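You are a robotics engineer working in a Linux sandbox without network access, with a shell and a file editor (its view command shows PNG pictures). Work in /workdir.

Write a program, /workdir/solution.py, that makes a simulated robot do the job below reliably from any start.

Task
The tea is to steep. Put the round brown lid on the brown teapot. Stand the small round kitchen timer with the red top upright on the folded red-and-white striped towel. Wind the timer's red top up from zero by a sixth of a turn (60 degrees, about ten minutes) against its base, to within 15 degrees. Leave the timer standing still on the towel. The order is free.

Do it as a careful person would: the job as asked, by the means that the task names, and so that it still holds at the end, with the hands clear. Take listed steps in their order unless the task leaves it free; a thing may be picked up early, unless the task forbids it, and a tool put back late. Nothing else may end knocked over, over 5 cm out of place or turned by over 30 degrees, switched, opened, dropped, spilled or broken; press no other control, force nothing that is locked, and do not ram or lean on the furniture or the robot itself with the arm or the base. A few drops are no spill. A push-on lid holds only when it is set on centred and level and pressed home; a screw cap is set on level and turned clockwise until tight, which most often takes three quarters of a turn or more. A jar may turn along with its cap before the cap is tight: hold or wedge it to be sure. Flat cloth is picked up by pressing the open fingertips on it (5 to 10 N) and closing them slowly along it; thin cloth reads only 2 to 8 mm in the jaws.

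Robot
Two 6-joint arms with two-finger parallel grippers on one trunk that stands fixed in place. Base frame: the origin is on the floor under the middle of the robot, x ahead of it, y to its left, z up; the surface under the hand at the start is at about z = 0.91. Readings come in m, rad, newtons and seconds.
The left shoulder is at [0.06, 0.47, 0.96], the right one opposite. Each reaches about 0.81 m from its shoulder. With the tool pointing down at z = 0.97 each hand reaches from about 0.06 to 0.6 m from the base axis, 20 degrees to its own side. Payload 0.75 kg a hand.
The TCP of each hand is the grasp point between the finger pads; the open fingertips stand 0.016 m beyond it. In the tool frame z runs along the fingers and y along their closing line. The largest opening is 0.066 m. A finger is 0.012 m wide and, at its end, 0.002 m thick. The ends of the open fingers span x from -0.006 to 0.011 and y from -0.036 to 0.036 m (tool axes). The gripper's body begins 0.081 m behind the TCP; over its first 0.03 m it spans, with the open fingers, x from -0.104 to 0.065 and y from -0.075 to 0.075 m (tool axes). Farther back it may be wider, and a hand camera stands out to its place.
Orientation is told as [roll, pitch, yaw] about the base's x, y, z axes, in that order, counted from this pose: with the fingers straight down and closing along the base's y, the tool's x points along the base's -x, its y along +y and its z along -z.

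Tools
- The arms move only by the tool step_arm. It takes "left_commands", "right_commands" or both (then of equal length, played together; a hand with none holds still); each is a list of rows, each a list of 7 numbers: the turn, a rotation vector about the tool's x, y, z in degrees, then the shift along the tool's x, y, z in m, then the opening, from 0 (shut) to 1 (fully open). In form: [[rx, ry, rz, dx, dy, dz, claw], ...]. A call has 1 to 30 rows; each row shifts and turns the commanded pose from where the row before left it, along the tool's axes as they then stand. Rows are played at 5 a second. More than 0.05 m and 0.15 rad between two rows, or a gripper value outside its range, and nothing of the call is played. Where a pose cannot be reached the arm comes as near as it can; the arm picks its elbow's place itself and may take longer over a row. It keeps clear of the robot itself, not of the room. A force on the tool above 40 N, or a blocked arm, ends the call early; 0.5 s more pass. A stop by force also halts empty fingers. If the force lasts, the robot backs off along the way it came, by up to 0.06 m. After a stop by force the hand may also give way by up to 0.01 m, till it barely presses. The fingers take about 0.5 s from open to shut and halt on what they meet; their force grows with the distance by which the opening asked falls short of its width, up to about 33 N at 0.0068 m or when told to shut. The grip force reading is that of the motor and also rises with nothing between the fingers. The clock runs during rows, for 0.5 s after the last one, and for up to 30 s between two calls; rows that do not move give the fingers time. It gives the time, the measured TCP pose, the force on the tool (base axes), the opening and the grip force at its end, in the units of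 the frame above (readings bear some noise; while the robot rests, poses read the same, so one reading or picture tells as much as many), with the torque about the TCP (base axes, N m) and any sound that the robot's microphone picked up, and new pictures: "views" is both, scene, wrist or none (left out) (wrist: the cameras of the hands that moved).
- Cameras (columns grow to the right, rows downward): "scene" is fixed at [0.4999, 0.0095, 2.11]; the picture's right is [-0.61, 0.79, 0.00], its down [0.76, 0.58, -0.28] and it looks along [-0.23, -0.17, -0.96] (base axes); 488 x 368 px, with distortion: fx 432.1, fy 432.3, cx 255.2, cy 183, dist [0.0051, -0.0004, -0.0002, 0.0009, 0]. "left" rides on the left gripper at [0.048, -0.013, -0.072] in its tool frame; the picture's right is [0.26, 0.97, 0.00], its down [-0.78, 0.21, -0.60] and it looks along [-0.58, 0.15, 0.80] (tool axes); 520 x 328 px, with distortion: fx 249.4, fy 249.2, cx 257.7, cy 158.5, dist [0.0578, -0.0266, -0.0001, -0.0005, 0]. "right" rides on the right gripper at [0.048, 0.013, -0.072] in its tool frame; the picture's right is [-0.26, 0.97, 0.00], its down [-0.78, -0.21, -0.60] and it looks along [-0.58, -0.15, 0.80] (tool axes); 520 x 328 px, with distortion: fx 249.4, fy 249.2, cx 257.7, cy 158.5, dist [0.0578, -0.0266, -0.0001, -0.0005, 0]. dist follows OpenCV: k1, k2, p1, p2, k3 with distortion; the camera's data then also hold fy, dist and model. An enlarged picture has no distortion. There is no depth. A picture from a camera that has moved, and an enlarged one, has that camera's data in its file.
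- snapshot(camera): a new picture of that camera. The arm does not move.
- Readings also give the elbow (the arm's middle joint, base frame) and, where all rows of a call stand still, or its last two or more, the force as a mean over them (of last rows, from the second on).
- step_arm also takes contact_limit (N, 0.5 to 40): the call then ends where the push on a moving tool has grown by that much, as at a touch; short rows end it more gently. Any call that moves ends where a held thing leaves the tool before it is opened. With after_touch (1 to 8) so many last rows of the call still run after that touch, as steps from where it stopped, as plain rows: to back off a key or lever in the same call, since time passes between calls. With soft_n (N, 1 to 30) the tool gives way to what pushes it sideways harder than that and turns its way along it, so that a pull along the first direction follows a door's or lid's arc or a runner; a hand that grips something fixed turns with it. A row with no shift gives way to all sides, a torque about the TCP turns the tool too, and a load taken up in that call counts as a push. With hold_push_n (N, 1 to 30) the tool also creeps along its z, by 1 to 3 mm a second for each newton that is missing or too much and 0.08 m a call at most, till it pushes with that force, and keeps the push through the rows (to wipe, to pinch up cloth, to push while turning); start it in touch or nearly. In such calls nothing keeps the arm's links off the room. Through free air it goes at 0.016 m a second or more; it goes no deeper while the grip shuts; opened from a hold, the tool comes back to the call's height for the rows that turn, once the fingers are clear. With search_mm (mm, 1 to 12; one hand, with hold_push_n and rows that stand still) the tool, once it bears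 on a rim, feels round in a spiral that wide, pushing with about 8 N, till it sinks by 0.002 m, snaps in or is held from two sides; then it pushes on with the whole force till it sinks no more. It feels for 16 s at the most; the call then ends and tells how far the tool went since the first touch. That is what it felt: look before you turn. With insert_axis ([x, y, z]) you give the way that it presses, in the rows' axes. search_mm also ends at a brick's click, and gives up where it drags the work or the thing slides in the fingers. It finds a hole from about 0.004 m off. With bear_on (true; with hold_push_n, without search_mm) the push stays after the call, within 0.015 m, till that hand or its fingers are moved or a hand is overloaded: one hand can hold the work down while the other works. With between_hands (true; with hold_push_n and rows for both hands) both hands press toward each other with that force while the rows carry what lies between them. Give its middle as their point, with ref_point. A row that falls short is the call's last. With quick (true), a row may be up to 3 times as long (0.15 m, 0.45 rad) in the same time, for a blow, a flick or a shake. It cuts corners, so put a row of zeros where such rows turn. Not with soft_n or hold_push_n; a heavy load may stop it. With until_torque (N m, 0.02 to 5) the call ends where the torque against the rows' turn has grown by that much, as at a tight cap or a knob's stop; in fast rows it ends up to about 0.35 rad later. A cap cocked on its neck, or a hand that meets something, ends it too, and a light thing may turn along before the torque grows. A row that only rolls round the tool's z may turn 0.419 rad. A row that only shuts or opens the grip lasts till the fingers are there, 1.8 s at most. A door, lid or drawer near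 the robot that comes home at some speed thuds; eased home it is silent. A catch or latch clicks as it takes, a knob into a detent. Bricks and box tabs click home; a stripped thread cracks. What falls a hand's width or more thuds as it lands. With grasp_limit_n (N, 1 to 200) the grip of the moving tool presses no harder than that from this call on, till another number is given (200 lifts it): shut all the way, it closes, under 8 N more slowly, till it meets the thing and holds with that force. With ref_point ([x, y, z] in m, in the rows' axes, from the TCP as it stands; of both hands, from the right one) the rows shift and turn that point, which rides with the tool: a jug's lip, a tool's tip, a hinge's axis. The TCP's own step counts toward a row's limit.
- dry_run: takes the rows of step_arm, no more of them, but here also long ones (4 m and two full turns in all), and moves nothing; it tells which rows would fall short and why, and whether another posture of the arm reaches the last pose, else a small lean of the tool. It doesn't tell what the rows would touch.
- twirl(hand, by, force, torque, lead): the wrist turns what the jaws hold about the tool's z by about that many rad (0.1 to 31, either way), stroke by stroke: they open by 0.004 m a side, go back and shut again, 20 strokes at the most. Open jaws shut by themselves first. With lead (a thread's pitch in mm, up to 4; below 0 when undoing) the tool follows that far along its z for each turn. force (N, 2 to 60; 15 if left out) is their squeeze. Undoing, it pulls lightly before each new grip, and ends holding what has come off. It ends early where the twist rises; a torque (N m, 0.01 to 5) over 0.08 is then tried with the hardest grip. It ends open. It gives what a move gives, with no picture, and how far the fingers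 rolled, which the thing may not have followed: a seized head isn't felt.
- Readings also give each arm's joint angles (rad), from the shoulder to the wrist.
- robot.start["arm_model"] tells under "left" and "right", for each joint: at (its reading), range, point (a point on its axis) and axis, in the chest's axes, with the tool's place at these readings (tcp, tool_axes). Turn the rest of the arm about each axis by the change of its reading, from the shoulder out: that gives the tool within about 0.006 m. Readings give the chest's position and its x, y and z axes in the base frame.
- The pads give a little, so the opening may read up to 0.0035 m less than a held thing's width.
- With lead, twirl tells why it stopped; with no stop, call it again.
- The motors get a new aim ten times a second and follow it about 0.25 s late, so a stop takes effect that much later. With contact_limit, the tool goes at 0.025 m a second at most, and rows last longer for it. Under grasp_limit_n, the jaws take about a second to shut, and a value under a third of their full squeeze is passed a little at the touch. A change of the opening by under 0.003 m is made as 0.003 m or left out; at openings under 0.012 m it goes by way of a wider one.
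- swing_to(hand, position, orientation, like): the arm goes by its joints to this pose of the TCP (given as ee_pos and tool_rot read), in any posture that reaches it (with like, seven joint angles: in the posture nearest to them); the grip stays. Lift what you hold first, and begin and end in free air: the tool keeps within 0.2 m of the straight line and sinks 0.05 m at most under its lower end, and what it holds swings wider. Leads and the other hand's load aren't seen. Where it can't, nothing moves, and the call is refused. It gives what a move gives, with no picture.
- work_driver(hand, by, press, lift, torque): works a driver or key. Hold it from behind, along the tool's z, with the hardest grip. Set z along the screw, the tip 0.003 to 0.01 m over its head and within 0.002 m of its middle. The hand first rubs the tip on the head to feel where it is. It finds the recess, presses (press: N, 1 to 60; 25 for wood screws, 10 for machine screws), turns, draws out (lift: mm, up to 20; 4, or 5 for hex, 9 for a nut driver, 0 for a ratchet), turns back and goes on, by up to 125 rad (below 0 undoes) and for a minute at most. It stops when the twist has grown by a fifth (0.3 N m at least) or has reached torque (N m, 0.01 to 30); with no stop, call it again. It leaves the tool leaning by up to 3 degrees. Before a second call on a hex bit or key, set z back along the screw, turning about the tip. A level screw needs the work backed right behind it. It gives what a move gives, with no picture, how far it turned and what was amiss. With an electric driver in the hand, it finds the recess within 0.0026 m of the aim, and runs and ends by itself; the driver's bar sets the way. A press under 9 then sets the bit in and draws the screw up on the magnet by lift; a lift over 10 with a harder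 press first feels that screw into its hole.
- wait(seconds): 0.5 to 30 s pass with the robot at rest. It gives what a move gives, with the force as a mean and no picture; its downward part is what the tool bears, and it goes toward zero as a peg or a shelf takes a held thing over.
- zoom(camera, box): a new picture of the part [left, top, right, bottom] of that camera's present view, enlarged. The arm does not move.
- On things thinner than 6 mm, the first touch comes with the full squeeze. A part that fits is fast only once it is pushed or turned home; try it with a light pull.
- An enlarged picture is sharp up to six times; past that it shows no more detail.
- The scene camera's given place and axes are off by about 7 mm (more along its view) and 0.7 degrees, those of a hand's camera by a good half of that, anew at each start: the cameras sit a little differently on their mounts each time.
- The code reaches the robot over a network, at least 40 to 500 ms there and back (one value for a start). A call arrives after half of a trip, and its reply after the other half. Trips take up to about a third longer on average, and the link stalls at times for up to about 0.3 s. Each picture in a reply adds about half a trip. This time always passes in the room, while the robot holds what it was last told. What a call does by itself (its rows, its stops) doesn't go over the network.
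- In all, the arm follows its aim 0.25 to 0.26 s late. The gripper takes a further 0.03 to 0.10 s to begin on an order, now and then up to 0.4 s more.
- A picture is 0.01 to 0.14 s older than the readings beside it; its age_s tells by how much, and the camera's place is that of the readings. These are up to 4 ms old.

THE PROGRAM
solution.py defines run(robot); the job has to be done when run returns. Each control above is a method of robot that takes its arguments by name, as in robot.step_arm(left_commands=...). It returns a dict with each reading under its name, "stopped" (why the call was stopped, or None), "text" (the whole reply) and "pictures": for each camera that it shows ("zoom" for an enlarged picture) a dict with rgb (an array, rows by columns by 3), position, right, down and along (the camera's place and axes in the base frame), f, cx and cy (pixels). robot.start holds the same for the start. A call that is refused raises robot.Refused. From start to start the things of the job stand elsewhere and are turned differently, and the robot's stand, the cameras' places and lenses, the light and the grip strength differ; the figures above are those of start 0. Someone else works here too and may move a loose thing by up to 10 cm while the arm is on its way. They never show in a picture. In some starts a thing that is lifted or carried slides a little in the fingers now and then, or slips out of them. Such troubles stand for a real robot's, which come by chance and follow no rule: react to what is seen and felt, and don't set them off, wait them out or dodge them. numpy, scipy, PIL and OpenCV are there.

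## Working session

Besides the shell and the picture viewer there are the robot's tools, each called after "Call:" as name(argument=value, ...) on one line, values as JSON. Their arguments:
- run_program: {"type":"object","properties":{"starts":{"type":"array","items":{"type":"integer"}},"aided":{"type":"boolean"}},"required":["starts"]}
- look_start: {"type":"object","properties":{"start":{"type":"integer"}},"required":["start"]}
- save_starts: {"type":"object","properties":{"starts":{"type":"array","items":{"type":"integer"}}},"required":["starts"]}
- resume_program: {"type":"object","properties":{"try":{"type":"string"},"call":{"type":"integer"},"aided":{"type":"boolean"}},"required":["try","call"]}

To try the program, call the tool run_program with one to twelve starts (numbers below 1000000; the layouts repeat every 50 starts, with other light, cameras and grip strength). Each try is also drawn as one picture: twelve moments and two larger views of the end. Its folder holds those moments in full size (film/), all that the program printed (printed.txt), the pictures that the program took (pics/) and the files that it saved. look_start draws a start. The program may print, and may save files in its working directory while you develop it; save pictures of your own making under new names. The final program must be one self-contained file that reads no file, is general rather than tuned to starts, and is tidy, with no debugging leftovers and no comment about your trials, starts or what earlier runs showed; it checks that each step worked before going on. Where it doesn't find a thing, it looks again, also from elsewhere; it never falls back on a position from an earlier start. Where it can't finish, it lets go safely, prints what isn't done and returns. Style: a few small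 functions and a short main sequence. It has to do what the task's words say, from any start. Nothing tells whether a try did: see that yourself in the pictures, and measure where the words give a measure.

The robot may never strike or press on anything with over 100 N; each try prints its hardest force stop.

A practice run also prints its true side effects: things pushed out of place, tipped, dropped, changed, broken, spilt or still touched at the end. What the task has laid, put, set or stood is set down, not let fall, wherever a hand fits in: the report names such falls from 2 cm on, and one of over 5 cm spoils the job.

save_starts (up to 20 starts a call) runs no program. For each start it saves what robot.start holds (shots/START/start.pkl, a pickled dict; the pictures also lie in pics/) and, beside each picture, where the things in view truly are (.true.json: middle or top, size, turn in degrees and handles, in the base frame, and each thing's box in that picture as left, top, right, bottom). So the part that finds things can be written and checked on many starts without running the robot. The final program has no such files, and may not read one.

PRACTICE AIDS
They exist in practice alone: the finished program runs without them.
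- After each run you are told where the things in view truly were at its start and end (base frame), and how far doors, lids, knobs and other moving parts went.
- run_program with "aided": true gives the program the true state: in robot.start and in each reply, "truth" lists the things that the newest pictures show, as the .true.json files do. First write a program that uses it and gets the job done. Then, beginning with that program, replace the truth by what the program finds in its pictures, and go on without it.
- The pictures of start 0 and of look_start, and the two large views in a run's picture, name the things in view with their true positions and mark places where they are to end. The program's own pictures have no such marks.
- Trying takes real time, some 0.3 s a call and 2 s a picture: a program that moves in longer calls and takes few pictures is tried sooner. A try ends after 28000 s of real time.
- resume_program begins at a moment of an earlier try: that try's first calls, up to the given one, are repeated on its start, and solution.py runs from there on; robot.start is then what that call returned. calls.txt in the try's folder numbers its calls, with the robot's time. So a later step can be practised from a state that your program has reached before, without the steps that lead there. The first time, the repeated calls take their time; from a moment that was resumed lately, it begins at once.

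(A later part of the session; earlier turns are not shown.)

```bash
cd /workdir && ls && cat dev/mk.sh dev/show.sh && cat dev/log.py && wc -l dev/main.py
```

```text
dev
pics
runs
shots
solution.py
start0
#!/bin/bash
cd /workdir; cat dev/main.py "$@" dev/log.py > solution.py
#!/bin/bash
# brief log of the runs with this prefix
for d in /workdir/runs/$1*; do echo "== $(basename $d)"; grep -vE "^ *[0-9]+ +[0-9.]+ +(go|sink|grip|hover) |located| sight " $d/out.txt | cut -c1-${2:-170}; done


# ---- development logging
import pickle, functools, time as _time
class Recorder:
    def __init__(s, robot): s.r=robot; s.start=robot.start; s.Refused=robot.Refused; s.log=[('start',{},robot.start)]; s.t=0; s.truth={}
    def __getattr__(s, n):
        f=getattr(s.r,n)
        def g(**k):
            o=f(**k); s.log.append((n,k,{a:b for a,b in o.items() if a!='text'})); s.t=o.get('time',s.t)
            for x in o.get('truth',[]): s.truth[x['name']]=x
            if o.get('stopped'): say('STOPPED',n,o['stopped'])
            for l in o.get('text','').split('\n'):
                if any(w in l.lower() for w in ('sound','heard','thud','click','short')): say('TEXT',l)
            return o
        return g
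OUT=open('out.txt','w'); REC=None; EXTRA=[]
def say(*a):
    print(f'{len(REC.log)-1:3} {REC.t:5.1f}',*[np.round(x,4) if isinstance(x,(np.ndarray,float,np.floating)) else x for x in a],file=OUT,flush=True)
def tru(*names):
    out=[]
    for n in names:
        t=REC.truth.get(n)
        if t: out.append(f"{n}:{t['now']}" if n=='dial' else f"{n}:{t['centre']} yaw{t['yaw']} tilt{t['tilt']}")
    return ' '.join(out)
NAMES={'timer':('kitchen timer','dial'),'lid':('teapot lid',),'teapot':('teapot',),'knob':('teapot lid',)}
def onpot():
    a,b=REC.truth.get('teapot lid'),REC.truth.get('teapot')
    if not a or not b: return ''
    c=np.array(b['centre']); u=(np.array(b['handles'][0])-c)*LEVEL; c=c+0.004*u/norm(u)
    d=np.array(a['centre'])-at_height(c,1.039); u=(c-[0.06,-0.47,0])*LEVEL; u/=norm(u)
    return f"lid-mouth {np.round(1000*np.r_[d@u,d@np.cross(UP,u),d[2]],1)} tilt {a['tilt']}" if norm(d[:2])<0.06 else ''
def peek(tag,*names):
    if 'truth' in REC.start: REC.snapshot(camera='scene'); say('   TRUE',tag,tru(*names),onpot() if 'teapot' in names else '')
def st(h,tag='',point=None,at=None,lean=None):
    m=twist(inv(h.pose_at(h.place))@h.pose); d=h.pose[:3,3]-h.place[:3] if point is None else apply(h.pose,at)-point
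    u=(h.place[:3]-h.shoulder)*LEVEL; u/=norm(u); m[3:]=d@u,d@np.cross(UP,u),d[2]
    q=h.joints.copy()
    for _ in range(3): q=q+np.linalg.lstsq(np.transpose([twist(inv(h.forward(q))@h.forward(q+e)) for e in 1e-4*np.eye(6)])/1e-4,twist(inv(h.forward(q))@h.aim),rcond=1e-3)[0]
    f=lambda v,n:'['+' '.join(f'{x:.{n}f}' for x in v)+']'
    say(f"  {tag} {h.side[0]}",f(h.place,3),'miss',f(m[3:]*1000,1),f(np.degrees(m[:3]),1),'lag',f((q-h.joints)*1000,0),'q',f(h.joints,2),'F',f(h.reply[h.side+'_wrist_force'],0),'gap',h.gap)
def _wrap(owner,name,after):
    f=getattr(owner,name) if isinstance(owner,type) else owner[name]
    @functools.wraps(f)
    def g(*a,**k):
        r=f(*a,**k); after(r,*a,**k); return r
    setattr(owner,name,g) if isinstance(owner,type) else owner.__setitem__(name,g)
_G=globals(); _fits=[]
_wrap(_G,'fit',lambda r,*a,**k:_fits.append(r))
def _learn(r,h,shape,seen,ground):
    share=[q for q,p in _fits if p is seen]; P=h.pose@h.sightings[-1][2]
    say('sight',h.side[0],shape.name,np.round(share,2),'raw',seen[:3,3],'->',r,np.degrees(P[:2,2]).round(1),'offs',np.degrees(h.offsets).round(1),tru(*NAMES[shape.name]))
_wrap(Hand,'learn',_learn)
_wrap(Hand,'go',lambda r,h,*a,**k:st(h,'go'))
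_wrap(Hand,'sink',lambda r,h,p,at,lean:st(h,'sink',p,at))
_wrap(Hand,'view',lambda r,h:EXTRA.append(('view',len(REC.log)-1,r.pose,h.pose,h.side)))
_wrap(Hand,'grip',lambda r,h,s:st(h,'grip'))
_wrap(Hand,'zoom',lambda r,h,p:EXTRA.append(('zoom',len(REC.log)-1,r.pose,p)))
_wrap(_G,'read_scale',lambda r,v,p:(say('scale',[None if x is None else round(np.degrees(x),1) for x in r],'share',_fits[-1][0],tru('kitchen timer','dial')),EXTRA.append(('scale',len(REC.log)-1,v.pose,p))))
def _init(self,*a):
    Exception.__init__(self,*a); say('FAILED',*a)
Failed.__init__=_init
def _moved(r,colour,spot,before,after,load):
    kinds=lambda rgb:1 * is_colour(colour, rgb) - is_colour("pale", rgb)
    (points, old), (_, new) = (from_above(view, spot[2], 0.003) for view in (before, after))
    watched = (norm(points - spot, axis=-1) < 0.17) & (norm(after.pixels(points) - after.pixels(load), axis=-1) > 0.065 * after.focal[0])
    say('has_moved',r,np.sum(kinds(new[watched]) - kinds(old[watched]) == 2)*0.09,tru('teapot') if colour=='brown' else tru('folded tea towel'),onpot() if colour=='brown' else '')
_wrap(_G,'has_moved',_moved)
def _cov(r,view,pot):
    angles = np.linspace(0, 2 * np.pi, 60)
    top, side = (view.colours(view.pixels(pot + ring(radius, z, angles))) for radius, z in ((0.022, 0.12), (0.056, 0.1)))
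    say('covered',r,is_colour("brown", top).mean(),np.median(top[:, 0])/np.median(side[:, 0]),onpot())
_wrap(_G,'is_covered',_cov)
_wrap(Job,'locate',lambda r,j,v,name,f:say('located',name,r))
def _bring(r,h,shape,held,goal):
    say('held',shape.name,'share',_fits[-2][0],_fits[-1][0],'change',np.degrees(twist(inv(held)@r)[:3]).round(1),((r-held)[:3,3]*1000).round(1),'foot',(r[:3,3]*1000).round(1))
    EXTRA.append(('held',len(REC.log)-1,shape.name,held,r,h.pose,goal)); st(h,'hover',goal,r[:3,3])
_wrap(_G,'bring',_bring)
def _lower(r,h,p,at,lean):
    if abs(p[2]-LID_SEAT-0.013)<0.004 and h.holding and 'truth' in REC.start:
        REC.snapshot(camera='scene'); u=(p-h.shoulder)*LEVEL; u/=norm(u); d=apply(h.pose,at)-p+0.013*UP
        say('ALIGN believed',np.round(1000*np.r_[d@u,d@np.cross(UP,u),d[2]],1),onpot(),'lean',lean)
_wrap(Hand,'lower',_lower)
_wrap(_G,'find_towel',lambda r,v:say('towel',r,tru('folded tea towel')) if v.pose[2,3]<1.8 else None)
_wrap(_G,'is_on_towel',lambda r,v:say('on_towel',r,tru('kitchen timer','dial','folded tea towel')))
_run=run
def run(robot):
    global REC
    REC=Recorder(robot)
    try: _run(REC); say('END',tru('kitchen timer','dial','folded tea towel'),onpot())
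    finally: pickle.dump((REC.log,EXTRA),open('log.pkl','wb'))
717 dev/main.py
```

```bash
cd /workdir && sed -n 1,360p dev/main.py
```

```text
"""Put the lid on the teapot, wind the timer by a sixth of a turn and stand it on the towel."""
from collections import namedtuple
from contextlib import suppress
from functools import partial
from itertools import product

import cv2
import numpy as np
from numpy.linalg import inv, norm
from scipy.ndimage import binary_closing, find_objects, label, map_coordinates, maximum_filter1d
from scipy.optimize import least_squares
from scipy.spatial.transform import Rotation

COUNTER, TOWEL_TOP, LID_SEAT = 0.91, 0.927, 1.019
UP, LEVEL = np.array([0.0, 0.0, 1.0]), np.array([1.0, 1.0, 0.0])
RUN_DOWN = 2 * np.pi / 3600  # rad a second
WIND = np.radians(65)  # a little over a sixth of a turn, as the timer runs while it is carried
SLACK = np.radians(2.5)  # what the wrist and the pads lose of a turn

# A round thing, in metres from its foot: the colour, radius and height of the disc that it shows
# from above, its clearest edge with that edge's rings of (radius, height), the height and width
# at which it is gripped, and the level at which it is carried.
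Shape = namedtuple("Shape", "name colour radius height edge rings grip width level")
TIMER = Shape("timer", "red", 0.031, 0.053, "red",
              [(0.0305, 0.049), (0.029, 0.055), (0.0278, 0.057), (0.0195, 0.061)],
              0.047, 0.061, TOWEL_TOP + 0.028)
LID = Shape("lid", "brown", 0.043, 0.008, "brown",
            [(0.0364, 0.0), (0.043, 0.008), (0.041, 0.0103), (0.029, 0.0163), (0.011, 0.0195)],
            0.035, 0.019, LID_SEAT + 0.042)
POT = Shape("teapot", "brown", 0.07, 0.06, "hole", [(0.0384, 0.1155)], 0.1155, None, None)

# The back, tip and front edges of one open finger, and other points, in the tool's frame.
FINGER = np.array([[(14.6, 48.0, -15.0), (8.3, 35.4, 15.7)],
                   [(8.3, 33.0, 15.7), (-1.45, 33.0, 15.7)],
                   [(-1.45, 33.0, 15.7), (-12.2, 35.9, -15.0)]]) / 1000
WRIST, PADS = np.array([0, 0, -0.2]), np.array([0.003, 0, 0.007])
NEAR, MIDWAY, FAR = np.array([(-0.015, 0, 0.06), (-0.03, 0, 0.11), (-0.07, 0, 0.17)])


class Failed(Exception):
    """A step did not work."""


# ---------------------------------------------------------------- geometry

def frame(turn=(0, 0, 0), shift=(0, 0, 0)):
    """The 4 x 4 pose with this rotation vector and origin."""
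    pose = np.eye(4)
    pose[:3, :3], pose[:3, 3] = cv2.Rodrigues(np.array(turn, float))[0], shift
    return pose


def twist(pose):
    """A pose's rotation vector and origin."""
    return np.r_[Rotation.from_matrix(pose[:3, :3]).as_rotvec(), pose[:3, 3]]


def apply(pose, points):
    return points @ pose[:3, :3].T + pose[:3, 3]


def at_height(point, z):
    return np.r_[point[:2], z]


def ground_under(foot):
    return min(COUNTER, TOWEL_TOP, LID_SEAT, key=lambda z: abs(z - foot[2]))


def ring(radius, z, angles):
    return np.c_[radius * np.cos(angles), radius * np.sin(angles), np.full(len(angles), z)]


def tamed(errors):
    """Errors, in units of their spread, shrunk so that stray ones count for little."""
    return np.sign(errors) * np.sqrt(np.log1p(np.square(errors)))


# ---------------------------------------------------------------- seeing

def is_colour(colour, rgb):
    """Which pixels are red, brown, pale or dark."""
    r, g, b = np.moveaxis(rgb, -1, 0)
    if colour == "pale":
        return np.minimum(r, np.minimum(g, b)) > 115
    if colour == "dark":
        return np.maximum(r, np.maximum(g, b)) < 75
    low, high = {"red": (-0.2, 0.22), "brown": (0.3, 0.6)}[colour]
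    return (r - b > 0.25 * r + 3) & (g - b > low * (r - b)) & (g - b < high * (r - b))


class View:
    """A white-balanced picture with its camera."""

    def __init__(self, picture, pose=None):
        rgb = cv2.GaussianBlur(picture["rgb"].astype(np.float32), (0, 0), 0.7)
        pale = rgb.min(2)
        self.rgb = rgb * 200 / np.median(rgb[pale >= np.percentile(pale, 70)], 0)
        axes = Rotation.from_matrix(np.transpose([picture[name] for name in ("right", "down", "along")]))
        self.pose = frame(axes.as_rotvec(), picture["position"]) if pose is None else pose
        self.focal = np.array([picture["f"], picture.get("fy", picture["f"])])
        self.middle = np.array([picture["cx"], picture["cy"]])
        self.lens = picture.get("dist", (0, 0))[:2]

    def pixels(self, points, pose=np.eye(4)):
        """Where points of a thing at this pose show."""
        local = apply(inv(self.pose) @ pose, points)
        flat = local[..., :2] / np.maximum(local[..., 2:], 1e-3)
        square = np.minimum(np.sum(flat ** 2, -1, keepdims=True), 2.0)
        return flat * (1 + self.lens[0] * square + self.lens[1] * square ** 2) * self.focal + self.middle

    def colours(self, pixels):
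        """The colours at these pixels; black outside the picture."""
        at = [pixels[..., 1], pixels[..., 0]]
        return np.stack([map_coordinates(self.rgb[..., c], at, order=1) for c in range(3)], -1)

    def edges(self, kind, pixels, normals, reach):
        """The best edge of this kind along each outward normal, and whether there is one."""
        steps = np.arange(-reach - 2, reach + 2.1, 0.5)
        rgb = self.colours(pixels[:, None] + steps[:, None] * normals[:, None])
        inside, outside = rgb[:, :-8], rgb[:, 8:]
        if kind == "hole":
            channel, fits = 0, is_colour("brown", outside) & (inside[..., 0] < 0.7 * outside[..., 0])
        else:
            channel, fits = 2, is_colour(kind, inside) & ~is_colour(kind, outside)
        rise = rgb[:, 5:-3, channel] - rgb[:, 3:-5, channel]
        fits &= (inside.max(-1) > 0) & (rise > 5)
        row, best = np.arange(len(pixels)), np.argmax((rise * fits)[:, 1:-1], 1) + 1
        before, peak, after = (rise[row, best + k] for k in (-1, 0, 1))
        fine = np.clip(0.5 * (before - after) / np.minimum(before - 2 * peak + after, -1e-6), -1, 1)
        return pixels + (steps[best + 4] + 0.5 * fine)[:, None] * normals, fits[row, best]


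def round_outline(shape, view, pose):
    """The kind of a round thing's edge, points on its outline and their normals in the picture."""
    angles = np.linspace(0, 2 * np.pi, 240, endpoint=False)
    points = np.vstack([ring(radius, z, angles) for radius, z in shape.rings])
    normals = ring(1, 0, angles[::3])[:, :2]
    return shape.edge, points[np.argmax(view.pixels(points, pose) @ normals.T, 0)], normals


def finger_outline(view, pose):
    """The same for the two open fingers."""
    edges = np.vstack([FINGER, FINGER[:, ::-1] * [1, -1, 1]])
    along = np.diff(view.pixels(edges, pose), axis=1)[:, 0]
    normals = along[:, ::-1] * [-1, 1] / norm(along, axis=1, keepdims=True)
    return "dark", np.vstack(np.linspace(edges[:, 0], edges[:, 1], 12)[1:-1]), np.tile(normals, (10, 1))


def fit(view, outline, pose, turn, shift, reach=16):
    """Move a pose, known to within turn and shift, till the outline lies on the picture's edges.

    Gives the share of the outline that was found, and the pose."""
    change, spread = np.zeros(6), np.repeat([turn, shift], 3)

    def moved(change):
        return pose @ frame(change[:3], change[3:])

    def miss(change):
        return found * np.sum((view.pixels(points, moved(change)) - edges) * normals, 1)

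    for span in (reach, reach / 2, 4, 3, 2):
        kind, points, normals = outline(view, moved(change))
        edges, found = view.edges(kind, view.pixels(points, moved(change)), normals, span)
        change = least_squares(lambda change: np.r_[tamed(miss(change) / (span / 4)), change / spread],
                               change, x_scale=spread, max_nfev=8).x
    return np.mean(found & (np.abs(miss(change)) < 1)), moved(change)


def from_above(view, z, cell):
    """The counter's reachable part as a grid of points at this height, and the colour seen at each."""
    x, y = np.meshgrid(np.arange(0.15, 0.87, cell), np.arange(-0.62, 0.62, cell), indexing="ij")
    points = np.stack([x, y, np.full_like(x, z)], -1)
    return points, view.colours(view.pixels(points))


def discs(view, shape, ground, cell=0.003):
    """The likeliest places for a round thing's foot: discs of its colour and size.

    On the towel's stripes only a full disc counts, elsewhere one with none of its colour around it."""
    points, rgb = from_above(view, ground + shape.height, cell)
    own = is_colour(shape.colour, rgb)
    size = int(1.5 * shape.radius / cell)
    radius = np.hypot(*np.mgrid[-size:size + 1, -size:size + 1]) * cell / shape.radius
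    disc, around = radius < 0.95, (radius > 1.1) & (radius < 1.45)
    score = cv2.filter2D(own - 1.0 * (~own & ~is_colour("dark", rgb)), -1, disc / disc.sum())
    score -= 0.68 if ground == TOWEL_TOP else cv2.filter2D(1.5 * own, -1, around / around.sum())
    for _ in range(3):
        best = np.unravel_index(np.argmax(score), score.shape)
        if score[best] > 0.15:
            yield at_height(points[best], ground)
        score[norm(points - points[best], axis=-1) < 1.5 * shape.radius] = -1


def find_round(shape, view):
    """The foot of a round thing in a view from afar, or None."""
    fits = [fit(view, partial(round_outline, shape), frame(shift=foot), 0.005, 0.01, reach=8)
            for foot in discs(view, shape, COUNTER)]
    share, pose = max(fits, key=lambda found: found[0], default=(0, None))
    return at_height(pose[:3, 3], COUNTER) if share > 0.6 else None


def find_towel(view, cell=0.003):
    """The middle of the towel's top, where the red stripes are densest. Or None."""
    points, rgb = from_above(view, TOWEL_TOP, cell)
    red = cv2.GaussianBlur(1.0 * is_colour("red", rgb), (0, 0), 0.05 / cell, borderType=cv2.BORDER_CONSTANT)
    return points[np.unravel_index(np.argmax(red), red.shape)] if red.max() > 0.38 else None


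def find_timer(view):
    """The timer's foot on the counter or else on the towel. Or None."""
    foot, towel = find_round(TIMER, view), find_towel(view)
    if foot is not None or towel is None:
        return foot
    return next((spot for spot in discs(view, TIMER, TOWEL_TOP) if norm(spot - towel) < 0.12), None)


def has_moved(colour, spot, before, after, load, cell=0.003):
    """Whether the thing at a spot has moved: its colour shows where all was pale, away from the hand's load."""
    def kinds(rgb):
        return 1 * is_colour(colour, rgb) - is_colour("pale", rgb)

    (points, old), (_, new) = (from_above(view, spot[2], cell) for view in (before, after))
    watched = (norm(points - spot, axis=-1) < 0.17) & \
        (norm(after.pixels(points) - after.pixels(load), axis=-1) > 0.065 * after.focal[0])
    return np.sum(kinds(new[watched]) - kinds(old[watched]) == 2) * cell ** 2 > 0.0008


def is_on_towel(view):
    """Whether the timer shows its whole top well within the towel."""
    towel = find_towel(view)
    return towel is not None and any(norm(foot - towel) < 0.045 for foot in discs(view, TIMER, TOWEL_TOP))


def is_covered(view, pot):
    """Whether the teapot shows brown where its dark mouth was."""
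    angles = np.linspace(0, 2 * np.pi, 60)
    top, side = (view.colours(view.pixels(pot + ring(radius, z, angles))) for radius, z in ((0.022, 0.12), (0.056, 0.1)))
    return is_colour("brown", top).mean() > 0.7 and np.median(top[:, 0]) > 0.75 * np.median(side[:, 0])


def unrolled(view, pose, low, high, angles):
    """The colours round the timer's side between two heights, a column for each angle."""
    return view.colours(view.pixels(np.array([ring(0.0306, z, angles) for z in np.linspace(low, high, 12)]), pose))


def read_scale(view, pose):
    """The direction of the timer's red mark and the angle that its scale shows there; None where unseen."""
    x, y, _ = apply(inv(pose), view.pose[:3, 3])
    angles = np.arctan2(y, x) + np.radians(np.arange(-60, 60.1, 0.5))
    base = unrolled(view, pose, 0.026, 0.031, angles).mean(0)
    red = cv2.GaussianBlur((base[:, 0] - base[:, 1]) / (base[:, 0] + 20), (0, 0), 1.5).ravel()
    if red.max() < 0.3:
        return None, None
    mark = angles[np.argmax(red)]
    band = unrolled(view, pose, 0.0425, 0.0465, angles)[..., 1]
    ink = band.min(0) < 0.72 * maximum_filter1d(band.mean(0), 41)
    for (number,) in find_objects(label(binary_closing(ink, np.ones(9)))[0]):
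        past, width = mark - np.mean(angles[number]), np.degrees(np.ptp(angles[number]))
        if abs(past) < np.radians(32) and 3 < width < 22 and 8 < number.start < number.stop < len(angles) - 8:
            return mark, past + (np.pi / 3 if width > 10 else 0)  # the wide "10" or the narrow "0"
    return mark, None


# ---------------------------------------------------------------- a hand

class Hand:
    """One arm with its gripper and camera. It learns its joints' offsets from the things it sees.

    A place for it is (x, y, z, lean, roll, yaw): the tool leans from straight down away from the
    shoulder, rolls about its own axis and yaws about the upright."""

    JOINTS = [0, 1, 3, 4, 5, 6]
    LIFTING = np.array([0, 1, 1, 0, 0, 0])
    # How far each joint trails its aim when it turns back (or up), and when it turns forth (or down),
    # and what the arm's weight adds to that for each metre of reach.
    LAGS = np.array([(-4, -6, -18, -3, -6, -3), (4, 10, 3, 3, 6, 3)]) / 1000
    SAGS = np.array([(0, -80, 0, 0, 0, 0), (0, -30, 0, 0, 0, 0)]) / 1000

    def __init__(self, robot, side):
        self.robot, self.side = robot, side
        model, chest = robot.start["arm_model"][side], np.array(robot.start["chest position"])
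        self.zero, self.axes, pivots = (np.array(model[key])[self.JOINTS] for key in ("at", "axis", "point"))
        self.pivots, self.shoulder = pivots + chest, pivots[1] + chest
        self.tool = frame(Rotation.from_matrix(np.transpose(model["tool_axes"])).as_rotvec(), model["tcp"] + chest)
        self.offsets, self.sightings, self.visit, self.opening = np.zeros(6), [], 0, 1.0
        self.read(robot.start)
        self.mount = inv(self.pose) @ View(robot.start["pictures"][side]).pose
        self.place = None

    def read(self, reply):
        self.reply = reply
        self.joints = np.array(reply[self.side + "_joint angles"])[self.JOINTS]
        self.gap = reply[self.side + "_finger_gap"]

    def forward(self, joints):
        """The tool's pose at these joint angles."""
        pose = np.eye(4)
        for angle, axis, pivot in zip(joints - self.zero, self.axes, self.pivots):
            link = frame(angle * axis)
            link[:3, 3] = pivot - link[:3, :3] @ pivot
            pose = pose @ link
        return pose @ self.tool

    @property
    def pose(self):
        """Where the tool truly is."""
        return self.forward(self.joints + self.offsets)

    @property
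    def holding(self):
        return self.opening == 0 and self.gap > 0.008

    def away(self, point):
        """How far a point lies from the shoulder, seen from above."""
        return norm((point - self.shoulder) * LEVEL)

    def pose_at(self, place):
        x, y, _ = place[:3] - self.shoulder
        lean, roll, yaw = place[3:]
        return frame((np.arctan2(y, x) + yaw) * UP, place[:3]) @ frame((0, np.pi - lean, 0)) @ frame(roll * UP)

    def place_for(self, point, at, least_lean, roll=0.0, yaw=0.0):
        """The place that has a point at `at` in the tool's frame, leaning as far as it must to reach.

        The arm is stretched to its full length only where the tool leans far already."""
        for lean in np.arange(least_lean, 1.3, 0.005):
            place = np.r_[point, lean, roll, yaw]
            for _ in range(4):
                place[:3] = point - self.pose_at(place)[:3, :3] @ at
            if norm(apply(self.pose_at(place), WRIST) - self.shoulder) < np.interp(lean, (0.8, 1.05), (0.574, 0.592)):
                return place
        raise Failed("out of reach")

    def solve(self, place, joints):
        """True joint angles near these for a place; unless it yaws, with the forearm unrolled."""
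        goal, free = inv(self.pose_at(place)), np.array([1, 1, 1, place[5] != 0, 1, 1])
        joints = joints * free

        def miss(joints):
            return twist(goal @ self.forward(joints)) * [0.2, 0.2, 0.2, 1, 1, 1]

        for _ in range(4):
            now = miss(joints)
            slope = np.transpose([miss(joints + nudge) - now for nudge in 1e-4 * np.diag(free)]) / 1e-4
            joints = joints - np.linalg.solve(slope.T @ slope + 2e-5 * np.eye(6), slope.T @ now)
        return joints

    def play(self, aims, **options):
        """Send the arm's aim through these poses. Gives whether it got to the last one.

        In a stretched arm the joints' friction alone can read as a force that stops it."""
        rows = []
        for aim in aims:
            step = twist(inv(self.aim) @ aim)
            count = int(max(norm(step[:3]) / 0.145, norm(step[3:]) / 0.048)) + 1
            for left in range(count, 0, -1):
                step = twist(inv(self.aim) @ aim) / left
                self.aim = self.aim @ frame(step[:3], step[3:])
                rows.append([*np.degrees(step[:3]).tolist(), *step[3:].tolist(), self.opening])
```

```bash
cd /workdir && sed -n 360,760p dev/main.py
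```

```text
                rows.append([*np.degrees(step[:3]).tolist(), *step[3:].tolist(), self.opening])
        for first in range(0, len(rows), 30):
            self.read(self.robot.step_arm(**{self.side + "_commands": rows[first:first + 30]}, **options))
            trouble = self.reply["stopped"] or ("out of reach" in self.reply["text"] and "out of reach")
            if trouble:
                self.aim = self.forward(self.joints)
                if "force" in trouble and norm(apply(self.pose, WRIST) - self.shoulder) > 0.54:
                    return False
                raise Failed(trouble)
        return True

    def aims(self, path, lags):
        """The aims that lead the joints through these true angles: each lies beyond them by its lag."""
        forth = np.diff([self.joints + self.offsets, *path], axis=0) >= 0
        return path - self.offsets + np.where(forth, lags[1], lags[0])

    def go(self, point, at, lean, roll=0.0, yaw=0.0, speed=0.15, lags=None):
        """Move in a straight line till a point lies at `at` in the tool's frame."""
        place, path = self.place_for(point, at, lean, roll, yaw), [self.joints + self.offsets]
        change = place - self.place
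        count = int(max(norm(change[:3]) * 5 / speed, norm(change[3:]) / 0.13)) + 1
        places, done = np.linspace(self.place, place, count + 1), 0
        for between in places[1:]:
            path.append(self.solve(between, path[-1]))
        self.lags = self.LAGS + self.SAGS * self.away(apply(self.pose_at(place), WRIST)) if lags is None else lags
        for _ in range(6):
            try:
                if self.play(map(self.forward, self.aims(np.array(path[done + 1:]), self.lags))):
                    break
            finally:
                done = np.argmin(norm(path[:-1] - self.joints - self.offsets, axis=1))
                self.place = places[done]
        else:
            raise Failed("the arm is held back")
        self.place = place

    def sink(self, point, at, lean):
        """The same slowly downward. The stiff shoulder and elbow never turn back: the lean gives instead."""
        start, self.place[3] = self.joints + self.offsets, lean
        facing, now = inv(self.pose_at(self.place)), apply(self.pose, at)
        point = at_height(point, min(point[2], now[2]))

        def miss(change):
            pose = self.forward(start + change)
            return np.r_[(apply(pose, at) - point) * [1, 1, 0.4], 0.02 * twist(facing @ pose)[:3], 0.003 * change]

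        change = least_squares(miss, np.full(6, 0.01), bounds=(self.LIFTING - 1, 1), x_scale=0.01, gtol=1e-12).x
        aims = self.aims(np.linspace(start, start + change, int(norm(now - point) / 0.008) + 2)[1:], self.lags)
        if self.play(map(self.forward, aims)):
            self.lags = np.where([change < 0, change >= 0], aims[-1] - self.joints, self.lags)
        self.place[:3] = self.pose[:3, 3]

    def lower(self, point, at, lean):
        """Sink till the point is at its spot in the tool's frame."""
        for _ in range(6):
            self.sink(point, at, lean)
            miss = apply(self.pose, at) - point
            if norm(miss[:2]) < 0.0018 and miss[2] < 0.002:
                return
            if norm(self.aim[:3, 3] - self.forward(self.joints)[:3, 3]) > 0.025:
                break
        if norm(miss[:2]) > 0.004 or miss[2] > 0.004:
            raise Failed("something is in the hand's way")

    def park(self):
        """Draw back, clear of everything, and swing out of the scene camera's way."""
        home = np.r_[self.shoulder + [0.19, 0.06 * self.shoulder[1], 0.2], 0, 0, 0]
        if self.place is not None and np.allclose(self.place, home):
            return
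        if self.place is not None:
            self.go(at_height(self.place, max(self.place[2], 1.11)), 0.04 * UP, *self.place[3:])
        self.place, self.aim, self.visit = None, self.pose_at(home), self.visit + 1
        angles = Rotation.from_matrix(self.aim[:3, :3] @ np.diag([-1, 1, -1])).as_euler("xyz")
        self.read(self.robot.swing_to(hand=self.side, position=home[:3].tolist(), orientation=angles.tolist(),
                                      like=self.robot.start[self.side + "_joint angles"]))
        if self.reply["stopped"]:
            raise Failed(self.reply["stopped"])
        self.place = home

    def grip(self, shape):
        """Shut the fingers on a thing."""
        self.opening, self.visit = 0.0, self.visit + 1
        self.play([self.aim] * 3)
        if abs(self.gap - shape.width) > 0.003:
            raise Failed(f"the {shape.name} is not in the fingers")

    def release(self):
        """Open the fingers and draw them back."""
        self.opening = 1.0
        self.play([self.aim] * 3)
        self.go(self.place[:3] + 0.03 * UP, 0.04 * UP, *self.place[3:], speed=0.06)

    def let_go(self):
        """Lower whatever is still in the fingers till it is borne, and release it."""
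        while self.holding and self.pose[2, 3] > COUNTER + 0.06:
            start = self.pose[:3, 3]
            self.sink(start - 0.012 * UP, np.zeros(3), self.place[3])
            if start[2] - self.pose[2, 3] < 0.003:
                break
        if self.opening == 0:
            self.release()

    def view(self):
        """A picture from the hand's camera, placed where that truly is."""
        self.play([self.aim], views="wrist")
        view = View(self.reply["pictures"][self.side], self.pose @ self.mount)
        if not self.sightings:  # the open fingers in it tell how the camera sits on the hand
            share, tool = fit(view, finger_outline, self.pose, 0.004, 0.004, reach=28)
            if share > 0.7:
                self.mount = inv(tool) @ view.pose
                view.pose = self.pose @ self.mount
        return view

    def zoom(self, point):
        """An enlarged picture of what lies round a point."""
        self.play([self.aim])
        view = View(self.robot.start["pictures"][self.side], self.pose @ self.mount)
        half = np.array([73, 46])
        middle = np.clip(view.pixels(point), half, view.rgb.shape[1::-1] - half).astype(int)
        reply = self.robot.zoom(camera=self.side, box=np.r_[middle - half, middle + half].tolist())
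        return View(reply["pictures"]["zoom"], view.pose)

    def learn(self, shape, seen, ground):
        """Fit the joints' offsets so that all things seen stand upright on their ground and stay put.

        Gives the foot of the thing just seen."""
        in_hand = inv(self.pose) @ seen @ frame(shift=shape.grip * UP)
        self.sightings.append(((shape.name, self.visit), self.joints, in_hand, ground + shape.grip))

        def misfit(offsets):
            errors, last = [], {}
            for name, joints, in_hand, z in self.sightings:
                pose = self.forward(joints + offsets) @ in_hand
                spot = pose[:2, 3]
                errors += [*pose[:2, 2] / 0.024, (pose[2, 3] - z) / 0.003, *(spot - last.get(name, spot)) / 0.004]
                last[name] = spot
            return np.r_[2 * tamed(np.array(errors)), offsets / [0.02, 0.02, 0.02, 0.06, 0.06, 0.06]]

        self.offsets = least_squares(misfit, self.offsets, x_scale=0.01).x
        return (self.pose @ in_hand)[:3, 3] - shape.grip * UP


# ---------------------------------------------------------------- handling

def sight(hand, shape, foot, slack):
    """Look at a thing that should stand within `slack` of `foot`. Gives where its foot is."""
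    view = hand.view()
    guesses = [guess for guess in (foot, *discs(view, shape, ground_under(foot))) if norm(guess - foot) < slack]
    fits = [fit(view, partial(round_outline, shape), frame(shift=guess), 0.05, 0.02) for guess in guesses]
    share, seen = max(fits, key=lambda found: found[0])
    if share < 0.4 or norm(seen[:3, 3] - foot) > slack:
        raise Failed(f"the {shape.name} is not where it was")
    return hand.learn(shape, seen, ground_under(seen[:3, 3]))


def inspect(hand, shape, foot):
    """Measure a thing that was seen from afar, from two sides."""
    hand.go(foot + shape.height * UP, FAR, 0.1)
    foot = sight(hand, shape, foot, 0.1)
    hand.go(foot + shape.height * UP, MIDWAY, 0.5, roll=0.3)
    return sight(hand, shape, foot, 0.03)


def pick(hand, shape, foot, lean, yaw):
    """Look once more from near by, come down and grip. Gives the thing's pose in the tool's frame."""
    hand.go(foot + shape.grip * UP, NEAR, lean, yaw=yaw)
    foot = sight(hand, shape, foot, 0.02)
    lean = hand.place_for(foot + (shape.grip + 0.005) * UP, PADS, lean, yaw=yaw)[3]
    hand.go(foot + (shape.grip + 0.04) * UP, PADS, lean, yaw=yaw)
    for height in (0.022, 0.01, 0):
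        hand.lower(foot + (shape.grip + height) * UP, PADS, lean)
    hand.grip(shape)
    return inv(hand.pose) @ frame(shift=foot)


def upright_lean(held):
    """The tool's lean at which a held thing is upright."""
    return np.arctan2(-held[0, 2], -held[2, 2])


def bring(hand, shape, held, goal):
    """Lift a held thing and hold it over its goal. Gives its pose in the tool's frame, as it may have slid."""
    foot, lean = apply(hand.pose, held[:3, 3]), upright_lean(held)
    hand.go(at_height(foot, shape.level), held[:3, 3], lean, yaw=hand.place[5], speed=0.08)
    hand.go(at_height(goal, shape.level), held[:3, 3], lean + 0.05, speed=0.12)
    if shape.level > goal[2] + 0.05:
        hand.go(goal + 0.04 * UP, held[:3, 3], lean + 0.05)
    look = partial(fit, hand.view(), partial(round_outline, shape), hand.pose @ held)
    firm, slid = look(0.003, 0.0003), look(0.08, 0.004)
    return inv(hand.pose) @ (slid if slid[0] > firm[0] + 0.15 else firm)[1]


def set_down(hand, shape, held, goal):
    """Lower a held thing upright onto its goal and feel that it is borne there."""
    foot, lean = held[:3, 3], upright_lean(held)
    for height in (0.024, 0.013):
        hand.lower(goal + height * UP, foot, lean + 1.5 * height)
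    hand.sink(goal - 0.008 * UP, foot, lean)
    if abs(apply(hand.pose, foot)[2] - goal[2]) > 0.004:
        raise Failed(f"the {shape.name} does not sit down there")


def read_dial(hand, foot):
    """Look round the timer for its mark and face it. Gives the angle that it shows, or None."""
    x, y, _ = hand.shoulder - foot
    sides = list(np.arctan2(y, x) + np.array([0, 1.7, 3.0, -1.7]))
    for _ in range(6):
        side = sides.pop(0)
        eye = foot + ring(0.13, 0.26, np.array([side]))[0]
        x, y, _ = hand.shoulder - eye
        roll = (np.arctan2(y, x) - side + np.pi) % (2 * np.pi) - np.pi
        hand.go(eye, hand.mount[:3, 3], 0.0, np.clip(roll, -2.85, 2.85))
        view = hand.zoom(foot + 0.035 * UP)
        share, pose = fit(view, partial(round_outline, TIMER), frame(shift=foot), 0.01, 0.01, reach=40)
        mark, angle = read_scale(view, pose)
        if mark is not None and np.cos(mark - side) > 0.87:
            return angle
        if mark is not None:
            sides.insert(0, mark)
        if not sides:
            return None


def turn_dial(hand, foot, angle):
    """Turn the timer's top clockwise while pressing its base onto the counter. Gives where its foot is."""
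    held = pick(hand, TIMER, foot, 0.2, angle / 2)
    foot, lags = apply(hand.pose, held[:3, 3]), hand.lags[[1, 1]] * hand.LIFTING
    press = 0.003 + 0.03 * hand.away(foot) ** 2  # the arm is the softer the farther it reaches
    for yaw in (angle / 2, -angle / 2):
        hand.go(foot - press * UP, held[:3, 3], upright_lean(held), yaw=yaw, speed=0.05, lags=lags)
    hand.release()
    return foot


# ---------------------------------------------------------------- the job

class Job:
    """The steps. Each finds its things anew, checks its result and may be tried again."""

    def __init__(self, robot):
        self.robot, self.hands = robot, [Hand(robot, side) for side in ("left", "right")]
        self.rings_at = 0.0

    def attempt(self, step, what):
        """Try a step till it works; else clear the hands and say that it is not done."""
        for _ in range(5):
            try:
                return step()
            except (Failed, self.robot.Refused) as trouble:
                why = trouble
        with suppress(Failed, self.robot.Refused):
            self.survey()
        print(f"Not done: {what} ({why}).")

    def overview(self):
        return View(self.robot.snapshot(camera="scene")["pictures"]["scene"])

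    def survey(self):
        """The scene camera's view, with the hands emptied and out of its way."""
        for hand in self.hands:
            hand.let_go()
            hand.park()
        return self.overview()

    def locate(self, view, name, find):
        """Find a thing in this view or, failing that, with the hands' cameras."""
        spot = find(view)
        for x, y, hand in product((0.3, 0.5), (0.4, 0.1), self.hands):
            if spot is None:
                hand.go(np.array([x, np.copysign(y, hand.shoulder[1]), COUNTER]), 1.6 * FAR, 0.1)
                spot = find(hand.view())
                hand.park()
        if spot is None:
            raise Failed(f"the {name} is nowhere to be seen")
        return spot

    def nearest(self, *points):
        return min(self.hands, key=lambda hand: max(map(hand.away, points)))

    def carry(self, hand, shape, foot, goal, goal_moved):
        """Take a thing to its goal; where that fails, put it back."""
        def check_goal():
            if goal_moved(self.overview(), apply(hand.pose, held[:3, 3]) + 0.03 * UP):
                raise Failed(f"the place for the {shape.name} has moved")

        lean = max(hand.place_for(end + (shape.grip + 0.005) * UP, PADS, 0.4)[3] for end in (foot, goal))
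        if lean > 1.2:
            raise Failed("out of reach")
        yaw = np.copysign(0.9 * max(lean - 0.55, 0), -hand.shoulder[1])  # keeps the wrist bent
        hand.go(at_height(foot, hand.place[2]), PADS, 0.4, yaw=yaw)
        held = pick(hand, shape, foot, lean, yaw)
        check_goal()
        try:
            held = bring(hand, shape, held, goal)
            check_goal()
            set_down(hand, shape, held, goal)
            check_goal()
        except Failed:
            if hand.holding:
                set_down(hand, shape, bring(hand, shape, held, foot), foot)
            raise
        hand.release()

    def put_lid(self):
        view = self.survey()
        lid, pot = (self.locate(view, shape.name, partial(find_round, shape)) for shape in (LID, POT))
        hand = self.nearest(lid, pot)
        lid = inspect(hand, LID, lid)
        hand.go(pot + POT.grip * UP, MIDWAY, 0.4)
        foot = sight(hand, POT, pot, 0.05)
        hand.go(foot + 0.15 * UP, NEAR, 0.55)
        seat = sight(hand, POT, foot, 0.02) + (LID_SEAT - COUNTER) * UP
        self.carry(hand, LID, lid, seat, partial(has_moved, "brown", pot + POT.height * UP, view))
        if not is_covered(self.survey(), pot):
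            raise Failed("the teapot is still open")

    def dial(self):
        """What the timer should show by now."""
        return max(self.rings_at - max(hand.reply["time"] for hand in self.hands), 0) * RUN_DOWN

    def wind_timer(self):
        foot = self.locate(self.survey(), "timer", find_timer)
        hand = self.nearest(foot)
        foot = inspect(hand, TIMER, foot)
        for _ in range(4):
            shown = read_dial(hand, foot) if self.rings_at else None
            if shown is not None:
                self.rings_at = hand.reply["time"] + shown / RUN_DOWN
            missing = WIND - self.dial()
            if abs(missing) < np.radians(8):
                return
            foot = turn_dial(hand, foot, missing + np.copysign(SLACK, missing))
            self.rings_at = hand.reply["time"] + WIND / RUN_DOWN
        raise Failed("its top does not stay at the angle")

    def stand_timer(self):
        view = self.survey()
        if is_on_towel(view):
            return
        if 0 < self.dial() < WIND - np.radians(11):  # it has run down during an earlier try
            self.wind_timer()
            view = self.survey()
        foot, towel = self.locate(view, "timer", find_timer), self.locate(view, "towel", find_towel)
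        hand = self.nearest(foot, towel)
        hand.go(towel, 1.5 * FAR, 0.1)
        middle = find_towel(hand.view())
        if middle is None or norm(middle - towel) > 0.06:
            raise Failed("the towel is not where it was")
        self.carry(hand, TIMER, inspect(hand, TIMER, foot), middle, partial(has_moved, "red", towel, view))
        if not is_on_towel(self.survey()):
            raise Failed("the timer does not show on the towel")


def run(robot):
    job = Job(robot)
    job.attempt(job.put_lid, "the lid is not on the teapot")
    job.attempt(job.wind_timer, "the timer is not wound by a sixth of a turn")
    job.attempt(job.stand_timer, "the timer does not stand on the towel")
```

Call:
run_program(starts=[7,16,22,0,21,18], aided=true)

```text
start 7: the program ran to its end; ended at 293 s after 190 calls; force stops 0; side effects: none; picture: runs/015_start7/film.png
truly, at the start (base frame, m): teapot lid middle [0.492, -0.267, 0.93], turned 84.0 degrees; teapot middle [0.67, -0.294, 0.969], turned 90.0 degrees; kitchen timer middle [0.408, 0.094, 0.927], turned -11.0 degrees; folded tea towel middle [0.468, -0.093, 0.918], turned -81.0 degrees; dial middle [0.408, 0.094, 0.958], turned to 0.0 degrees (shut 0.0, open 355.0); mug middle [0.45, 0.481, 0.965], turned -90.0 degrees; kitchen scale tare button middle [0.579, 0.65, 0.929], slid to -0.0 (shut 0.0, open 0.002)
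truly, at the end (base frame, m): teapot lid middle [0.518, -0.347, 0.93], turned 61.0 degrees; teapot middle [0.67, -0.294, 0.969], turned 90.0 degrees; kitchen timer middle [0.463, -0.097, 0.944], turned -30.0 degrees; folded tea towel middle [0.469, -0.094, 0.918], turned -81.0 degrees; dial middle [0.463, -0.097, 0.974], turned to 61.3 degrees (shut 0.0, open 355.0)
truly, parts that move: dial turns from 0 (shut) to 355 (open) degrees: 0 at the start, 0 to 70.1 on the way, 61.3 at the end; kitchen scale tare button slides from 0 (shut) to 2 (open) mm: -0 at the start, -0 to -0 on the way, -0 at the end; wide unit top drawer slides from 0 (shut) to 420 (open) mm: 0 at the start, 0 to 0 on the way, 0 at the end; kettle switch turns from 0 (shut) to 14 (open) degrees: 0 at the start, 0 to 0 on the way, 0 at the end
Not done: the lid is not on the teapot (stopped in row 6 (right hand): the held thing left the tool; the commanded pose is now the measured one).

start 16: the program ran to its end; ended at 148 s after 109 calls; force stops 0; side effects: none; picture: runs/015_start16/film.png
truly, at the start (base frame, m): teapot lid middle [0.517, -0.271, 0.93], turned 12.0 degrees; teapot middle [0.67, -0.144, 0.969], turned 90.0 degrees; kitchen timer middle [0.33, 0.172, 0.927], turned -49.0 degrees; folded tea towel middle [0.483, 0.0, 0.918], turned 13.0 degrees; dial middle [0.33, 0.172, 0.958], turned to 0.0 degrees (shut 0.0, open 355.0)
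truly, at the end (base frame, m): teapot lid middle [0.67, -0.139, 1.039], turned 9.0 degrees; teapot middle [0.67, -0.144, 0.969], turned 90.0 degrees; kitchen timer middle [0.479, 0.012, 0.944], turned -48.0 degrees; folded tea towel middle [0.483, 0.0, 0.918], turned 13.0 degrees; dial middle [0.479, 0.012, 0.974], turned to 62.7 degrees (shut 0.0, open 355.0); measuring jug middle [0.625, 0.335, 0.982], turned -130.0 degrees
truly, parts that move: dial turns from 0 (shut) to 355 (open) degrees: 0 at the start, 0 to 66.8 on the way, 62.7 at the end; wide unit top drawer slides from 0 (shut) to 420 (open) mm: 0 at the start, 0 to 0 on the way, 0 at the end

start 22: the program ran to its end; ended at 123 s after 93 calls; force stops 0; side effects: none; picture: runs/015_start22/film.png
truly, at the start (base frame, m): teapot lid middle [0.424, -0.157, 0.93], turned -9.0 degrees; teapot middle [0.667, -0.056, 0.969], turned -92.0 degrees; kitchen timer middle [0.455, 0.171, 0.927], turned -132.0 degrees; folded tea towel middle [0.462, 0.006, 0.918], turned 95.0 degrees; dial middle [0.455, 0.171, 0.958], turned to 0.0 degrees (shut 0.0, open 355.0)
truly, at the end (base frame, m): teapot lid middle [0.665, -0.058, 1.039], turned -41.0 degrees; teapot middle [0.667, -0.056, 0.969], turned -92.0 degrees; kitchen timer middle [0.459, 0.014, 0.944], turned -142.0 degrees; folded tea towel middle [0.462, 0.006, 0.918], turned 95.0 degrees; dial middle [0.459, 0.014, 0.974], turned to 60.1 degrees (shut 0.0, open 355.0); mug middle [0.45, 0.631, 0.965], turned -90.0 degrees; measuring jug middle [0.625, 0.335, 0.982], turned -130.0 degrees
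truly, parts that move: dial turns from 0 (shut) to 355 (open) degrees: 0 at the start, 0 to 65.7 on the way, 60.1 at the end; wide unit top drawer slides from 0 (shut) to 420 (open) mm: 0 at the start, 0 to 0 on the way, 0 at the end; spray bottle trigger turns from 0 (shut) to 20 (open) degrees: -0 at the start, -0 to -0 on the way, -0 at the end; kettle switch turns from 0 (shut) to 14 (open) degrees: 0 at the start, 0 to 0 on the way, 0 at the end

start 0: the program ran to its end; ended at 183 s after 122 calls; force stops 0; side effects: none; picture: runs/015_start0/film.png
truly, at the start (base frame, m): teapot lid middle [0.399, -0.433, 0.93], turned 143.0 degrees; teapot middle [0.62, -0.344, 0.969], turned 90.0 degrees; kitchen timer middle [0.271, 0.122, 0.927], turned 90.0 degrees; folded tea towel middle [0.41, -0.179, 0.918], turned -141.0 degrees; dial middle [0.271, 0.122, 0.958], turned to 0.0 degrees (shut 0.0, open 355.0); mug middle [0.4, 0.431, 0.965], turned -90.0 degrees; kitchen scale tare button middle [0.529, 0.6, 0.929], slid to -0.0 (shut 0.0, open 0.002); kitchen scale middle [0.615, 0.655, 0.919], turned -90.0 degrees
truly, at the end (base frame, m): teapot lid middle [0.619, -0.34, 1.039], turned 146.0 degrees; teapot middle [0.62, -0.344, 0.969], turned 90.0 degrees; kitchen timer middle [0.402, -0.185, 0.944], turned 57.0 degrees; folded tea towel middle [0.41, -0.179, 0.918], turned -141.0 degrees; dial middle [0.402, -0.185, 0.974], turned to 60.1 degrees (shut 0.0, open 355.0); mug middle [0.4, 0.431, 0.965], turned -90.0 degrees
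truly, parts that move: dial turns from 0 (shut) to 355 (open) degrees: 0 at the start, 0 to 67.4 on the way, 60.1 at the end; kitchen scale tare button slides from 0 (shut) to 2 (open) mm: -0 at the start, -0 to -0 on the way, -0 at the end; wide unit top drawer slides from 0 (shut) to 420 (open) mm: 0 at the start, 0 to 0 on the way, 0 at the end

start 21: the program ran to its end; ended at 112 s after 89 calls; force stops 0; side effects: none; picture: runs/015_start21/film.png
truly, at the start (base frame, m): teapot lid middle [0.346, -0.34, 0.93], turned 133.0 degrees; teapot middle [0.62, -0.244, 0.969], turned 90.0 degrees; kitchen timer middle [0.364, 0.247, 0.927], turned -124.0 degrees; folded tea towel middle [0.402, -0.068, 0.918], turned 155.0 degrees; dial middle [0.364, 0.247, 0.958], turned to 0.0 degrees (shut 0.0, open 355.0); measuring jug middle [0.575, 0.235, 0.982], turned -130.0 degrees
truly, at the end (base frame, m): teapot lid middle [0.62, -0.239, 1.039], turned 132.0 degrees; teapot middle [0.62, -0.243, 0.969], turned 87.0 degrees; kitchen timer middle [0.396, -0.064, 0.944], turned -150.0 degrees; folded tea towel middle [0.402, -0.068, 0.918], turned 155.0 degrees; dial middle [0.396, -0.064, 0.974], turned to 59.6 degrees (shut 0.0, open 355.0); mug middle [0.4, 0.531, 0.965], turned -90.0 degrees
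truly, parts that move: dial turns from 0 (shut) to 355 (open) degrees: 0 at the start, 0 to 64.6 on the way, 59.6 at the end; wide unit top drawer slides from 0 (shut) to 420 (open) mm: 0 at the start, 0 to 0 on the way, 0 at the end; kettle switch turns from 0 (shut) to 14 (open) degrees: 0 at the start, 0 to 0 on the way, 0 at the end

start 18: the program ran to its end; ended at 137 s after 101 calls; force stops 0; side effects: none; picture: runs/015_start18/film.png
truly, at the start (base frame, m): teapot lid middle [0.483, -0.24, 0.93], turned -80.0 degrees; teapot middle [0.655, -0.122, 0.969], turned -93.0 degrees; kitchen timer middle [0.252, 0.25, 0.927], turned -6.0 degrees; folded tea towel middle [0.465, 0.137, 0.918], turned -99.0 degrees; dial middle [0.252, 0.25, 0.958], turned to 0.0 degrees (shut 0.0, open 355.0); measuring jug middle [0.575, 0.385, 0.982], turned -130.0 degrees; cereal bowl middle [0.69, 0.21, 0.944], turned -90.0 degrees
truly, at the end (base frame, m): teapot lid middle [0.656, -0.125, 1.039], turned -104.0 degrees; teapot middle [0.655, -0.122, 0.969], turned -93.0 degrees; kitchen timer middle [0.467, 0.139, 0.944], turned 1.0 degrees; folded tea towel middle [0.465, 0.137, 0.918], turned -99.0 degrees; dial middle [0.467, 0.139, 0.974], turned to 60.8 degrees (shut 0.0, open 355.0); mug middle [0.4, 0.681, 0.965], turned -90.0 degrees; measuring jug middle [0.575, 0.385, 0.982], turned -130.0 degrees
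truly, parts that move: dial turns from 0 (shut) to 355 (open) degrees: 0 at the start, 0 to 67.7 on the way, 60.8 at the end; wide unit top drawer slides from 0 (shut) to 420 (open) mm: 0 at the start, 0 to 0 on the way, 0 at the end; kettle switch turns from 0 (shut) to 14 (open) degrees: 0 at the start, 0 to 0 on the way, 0 at the end
```

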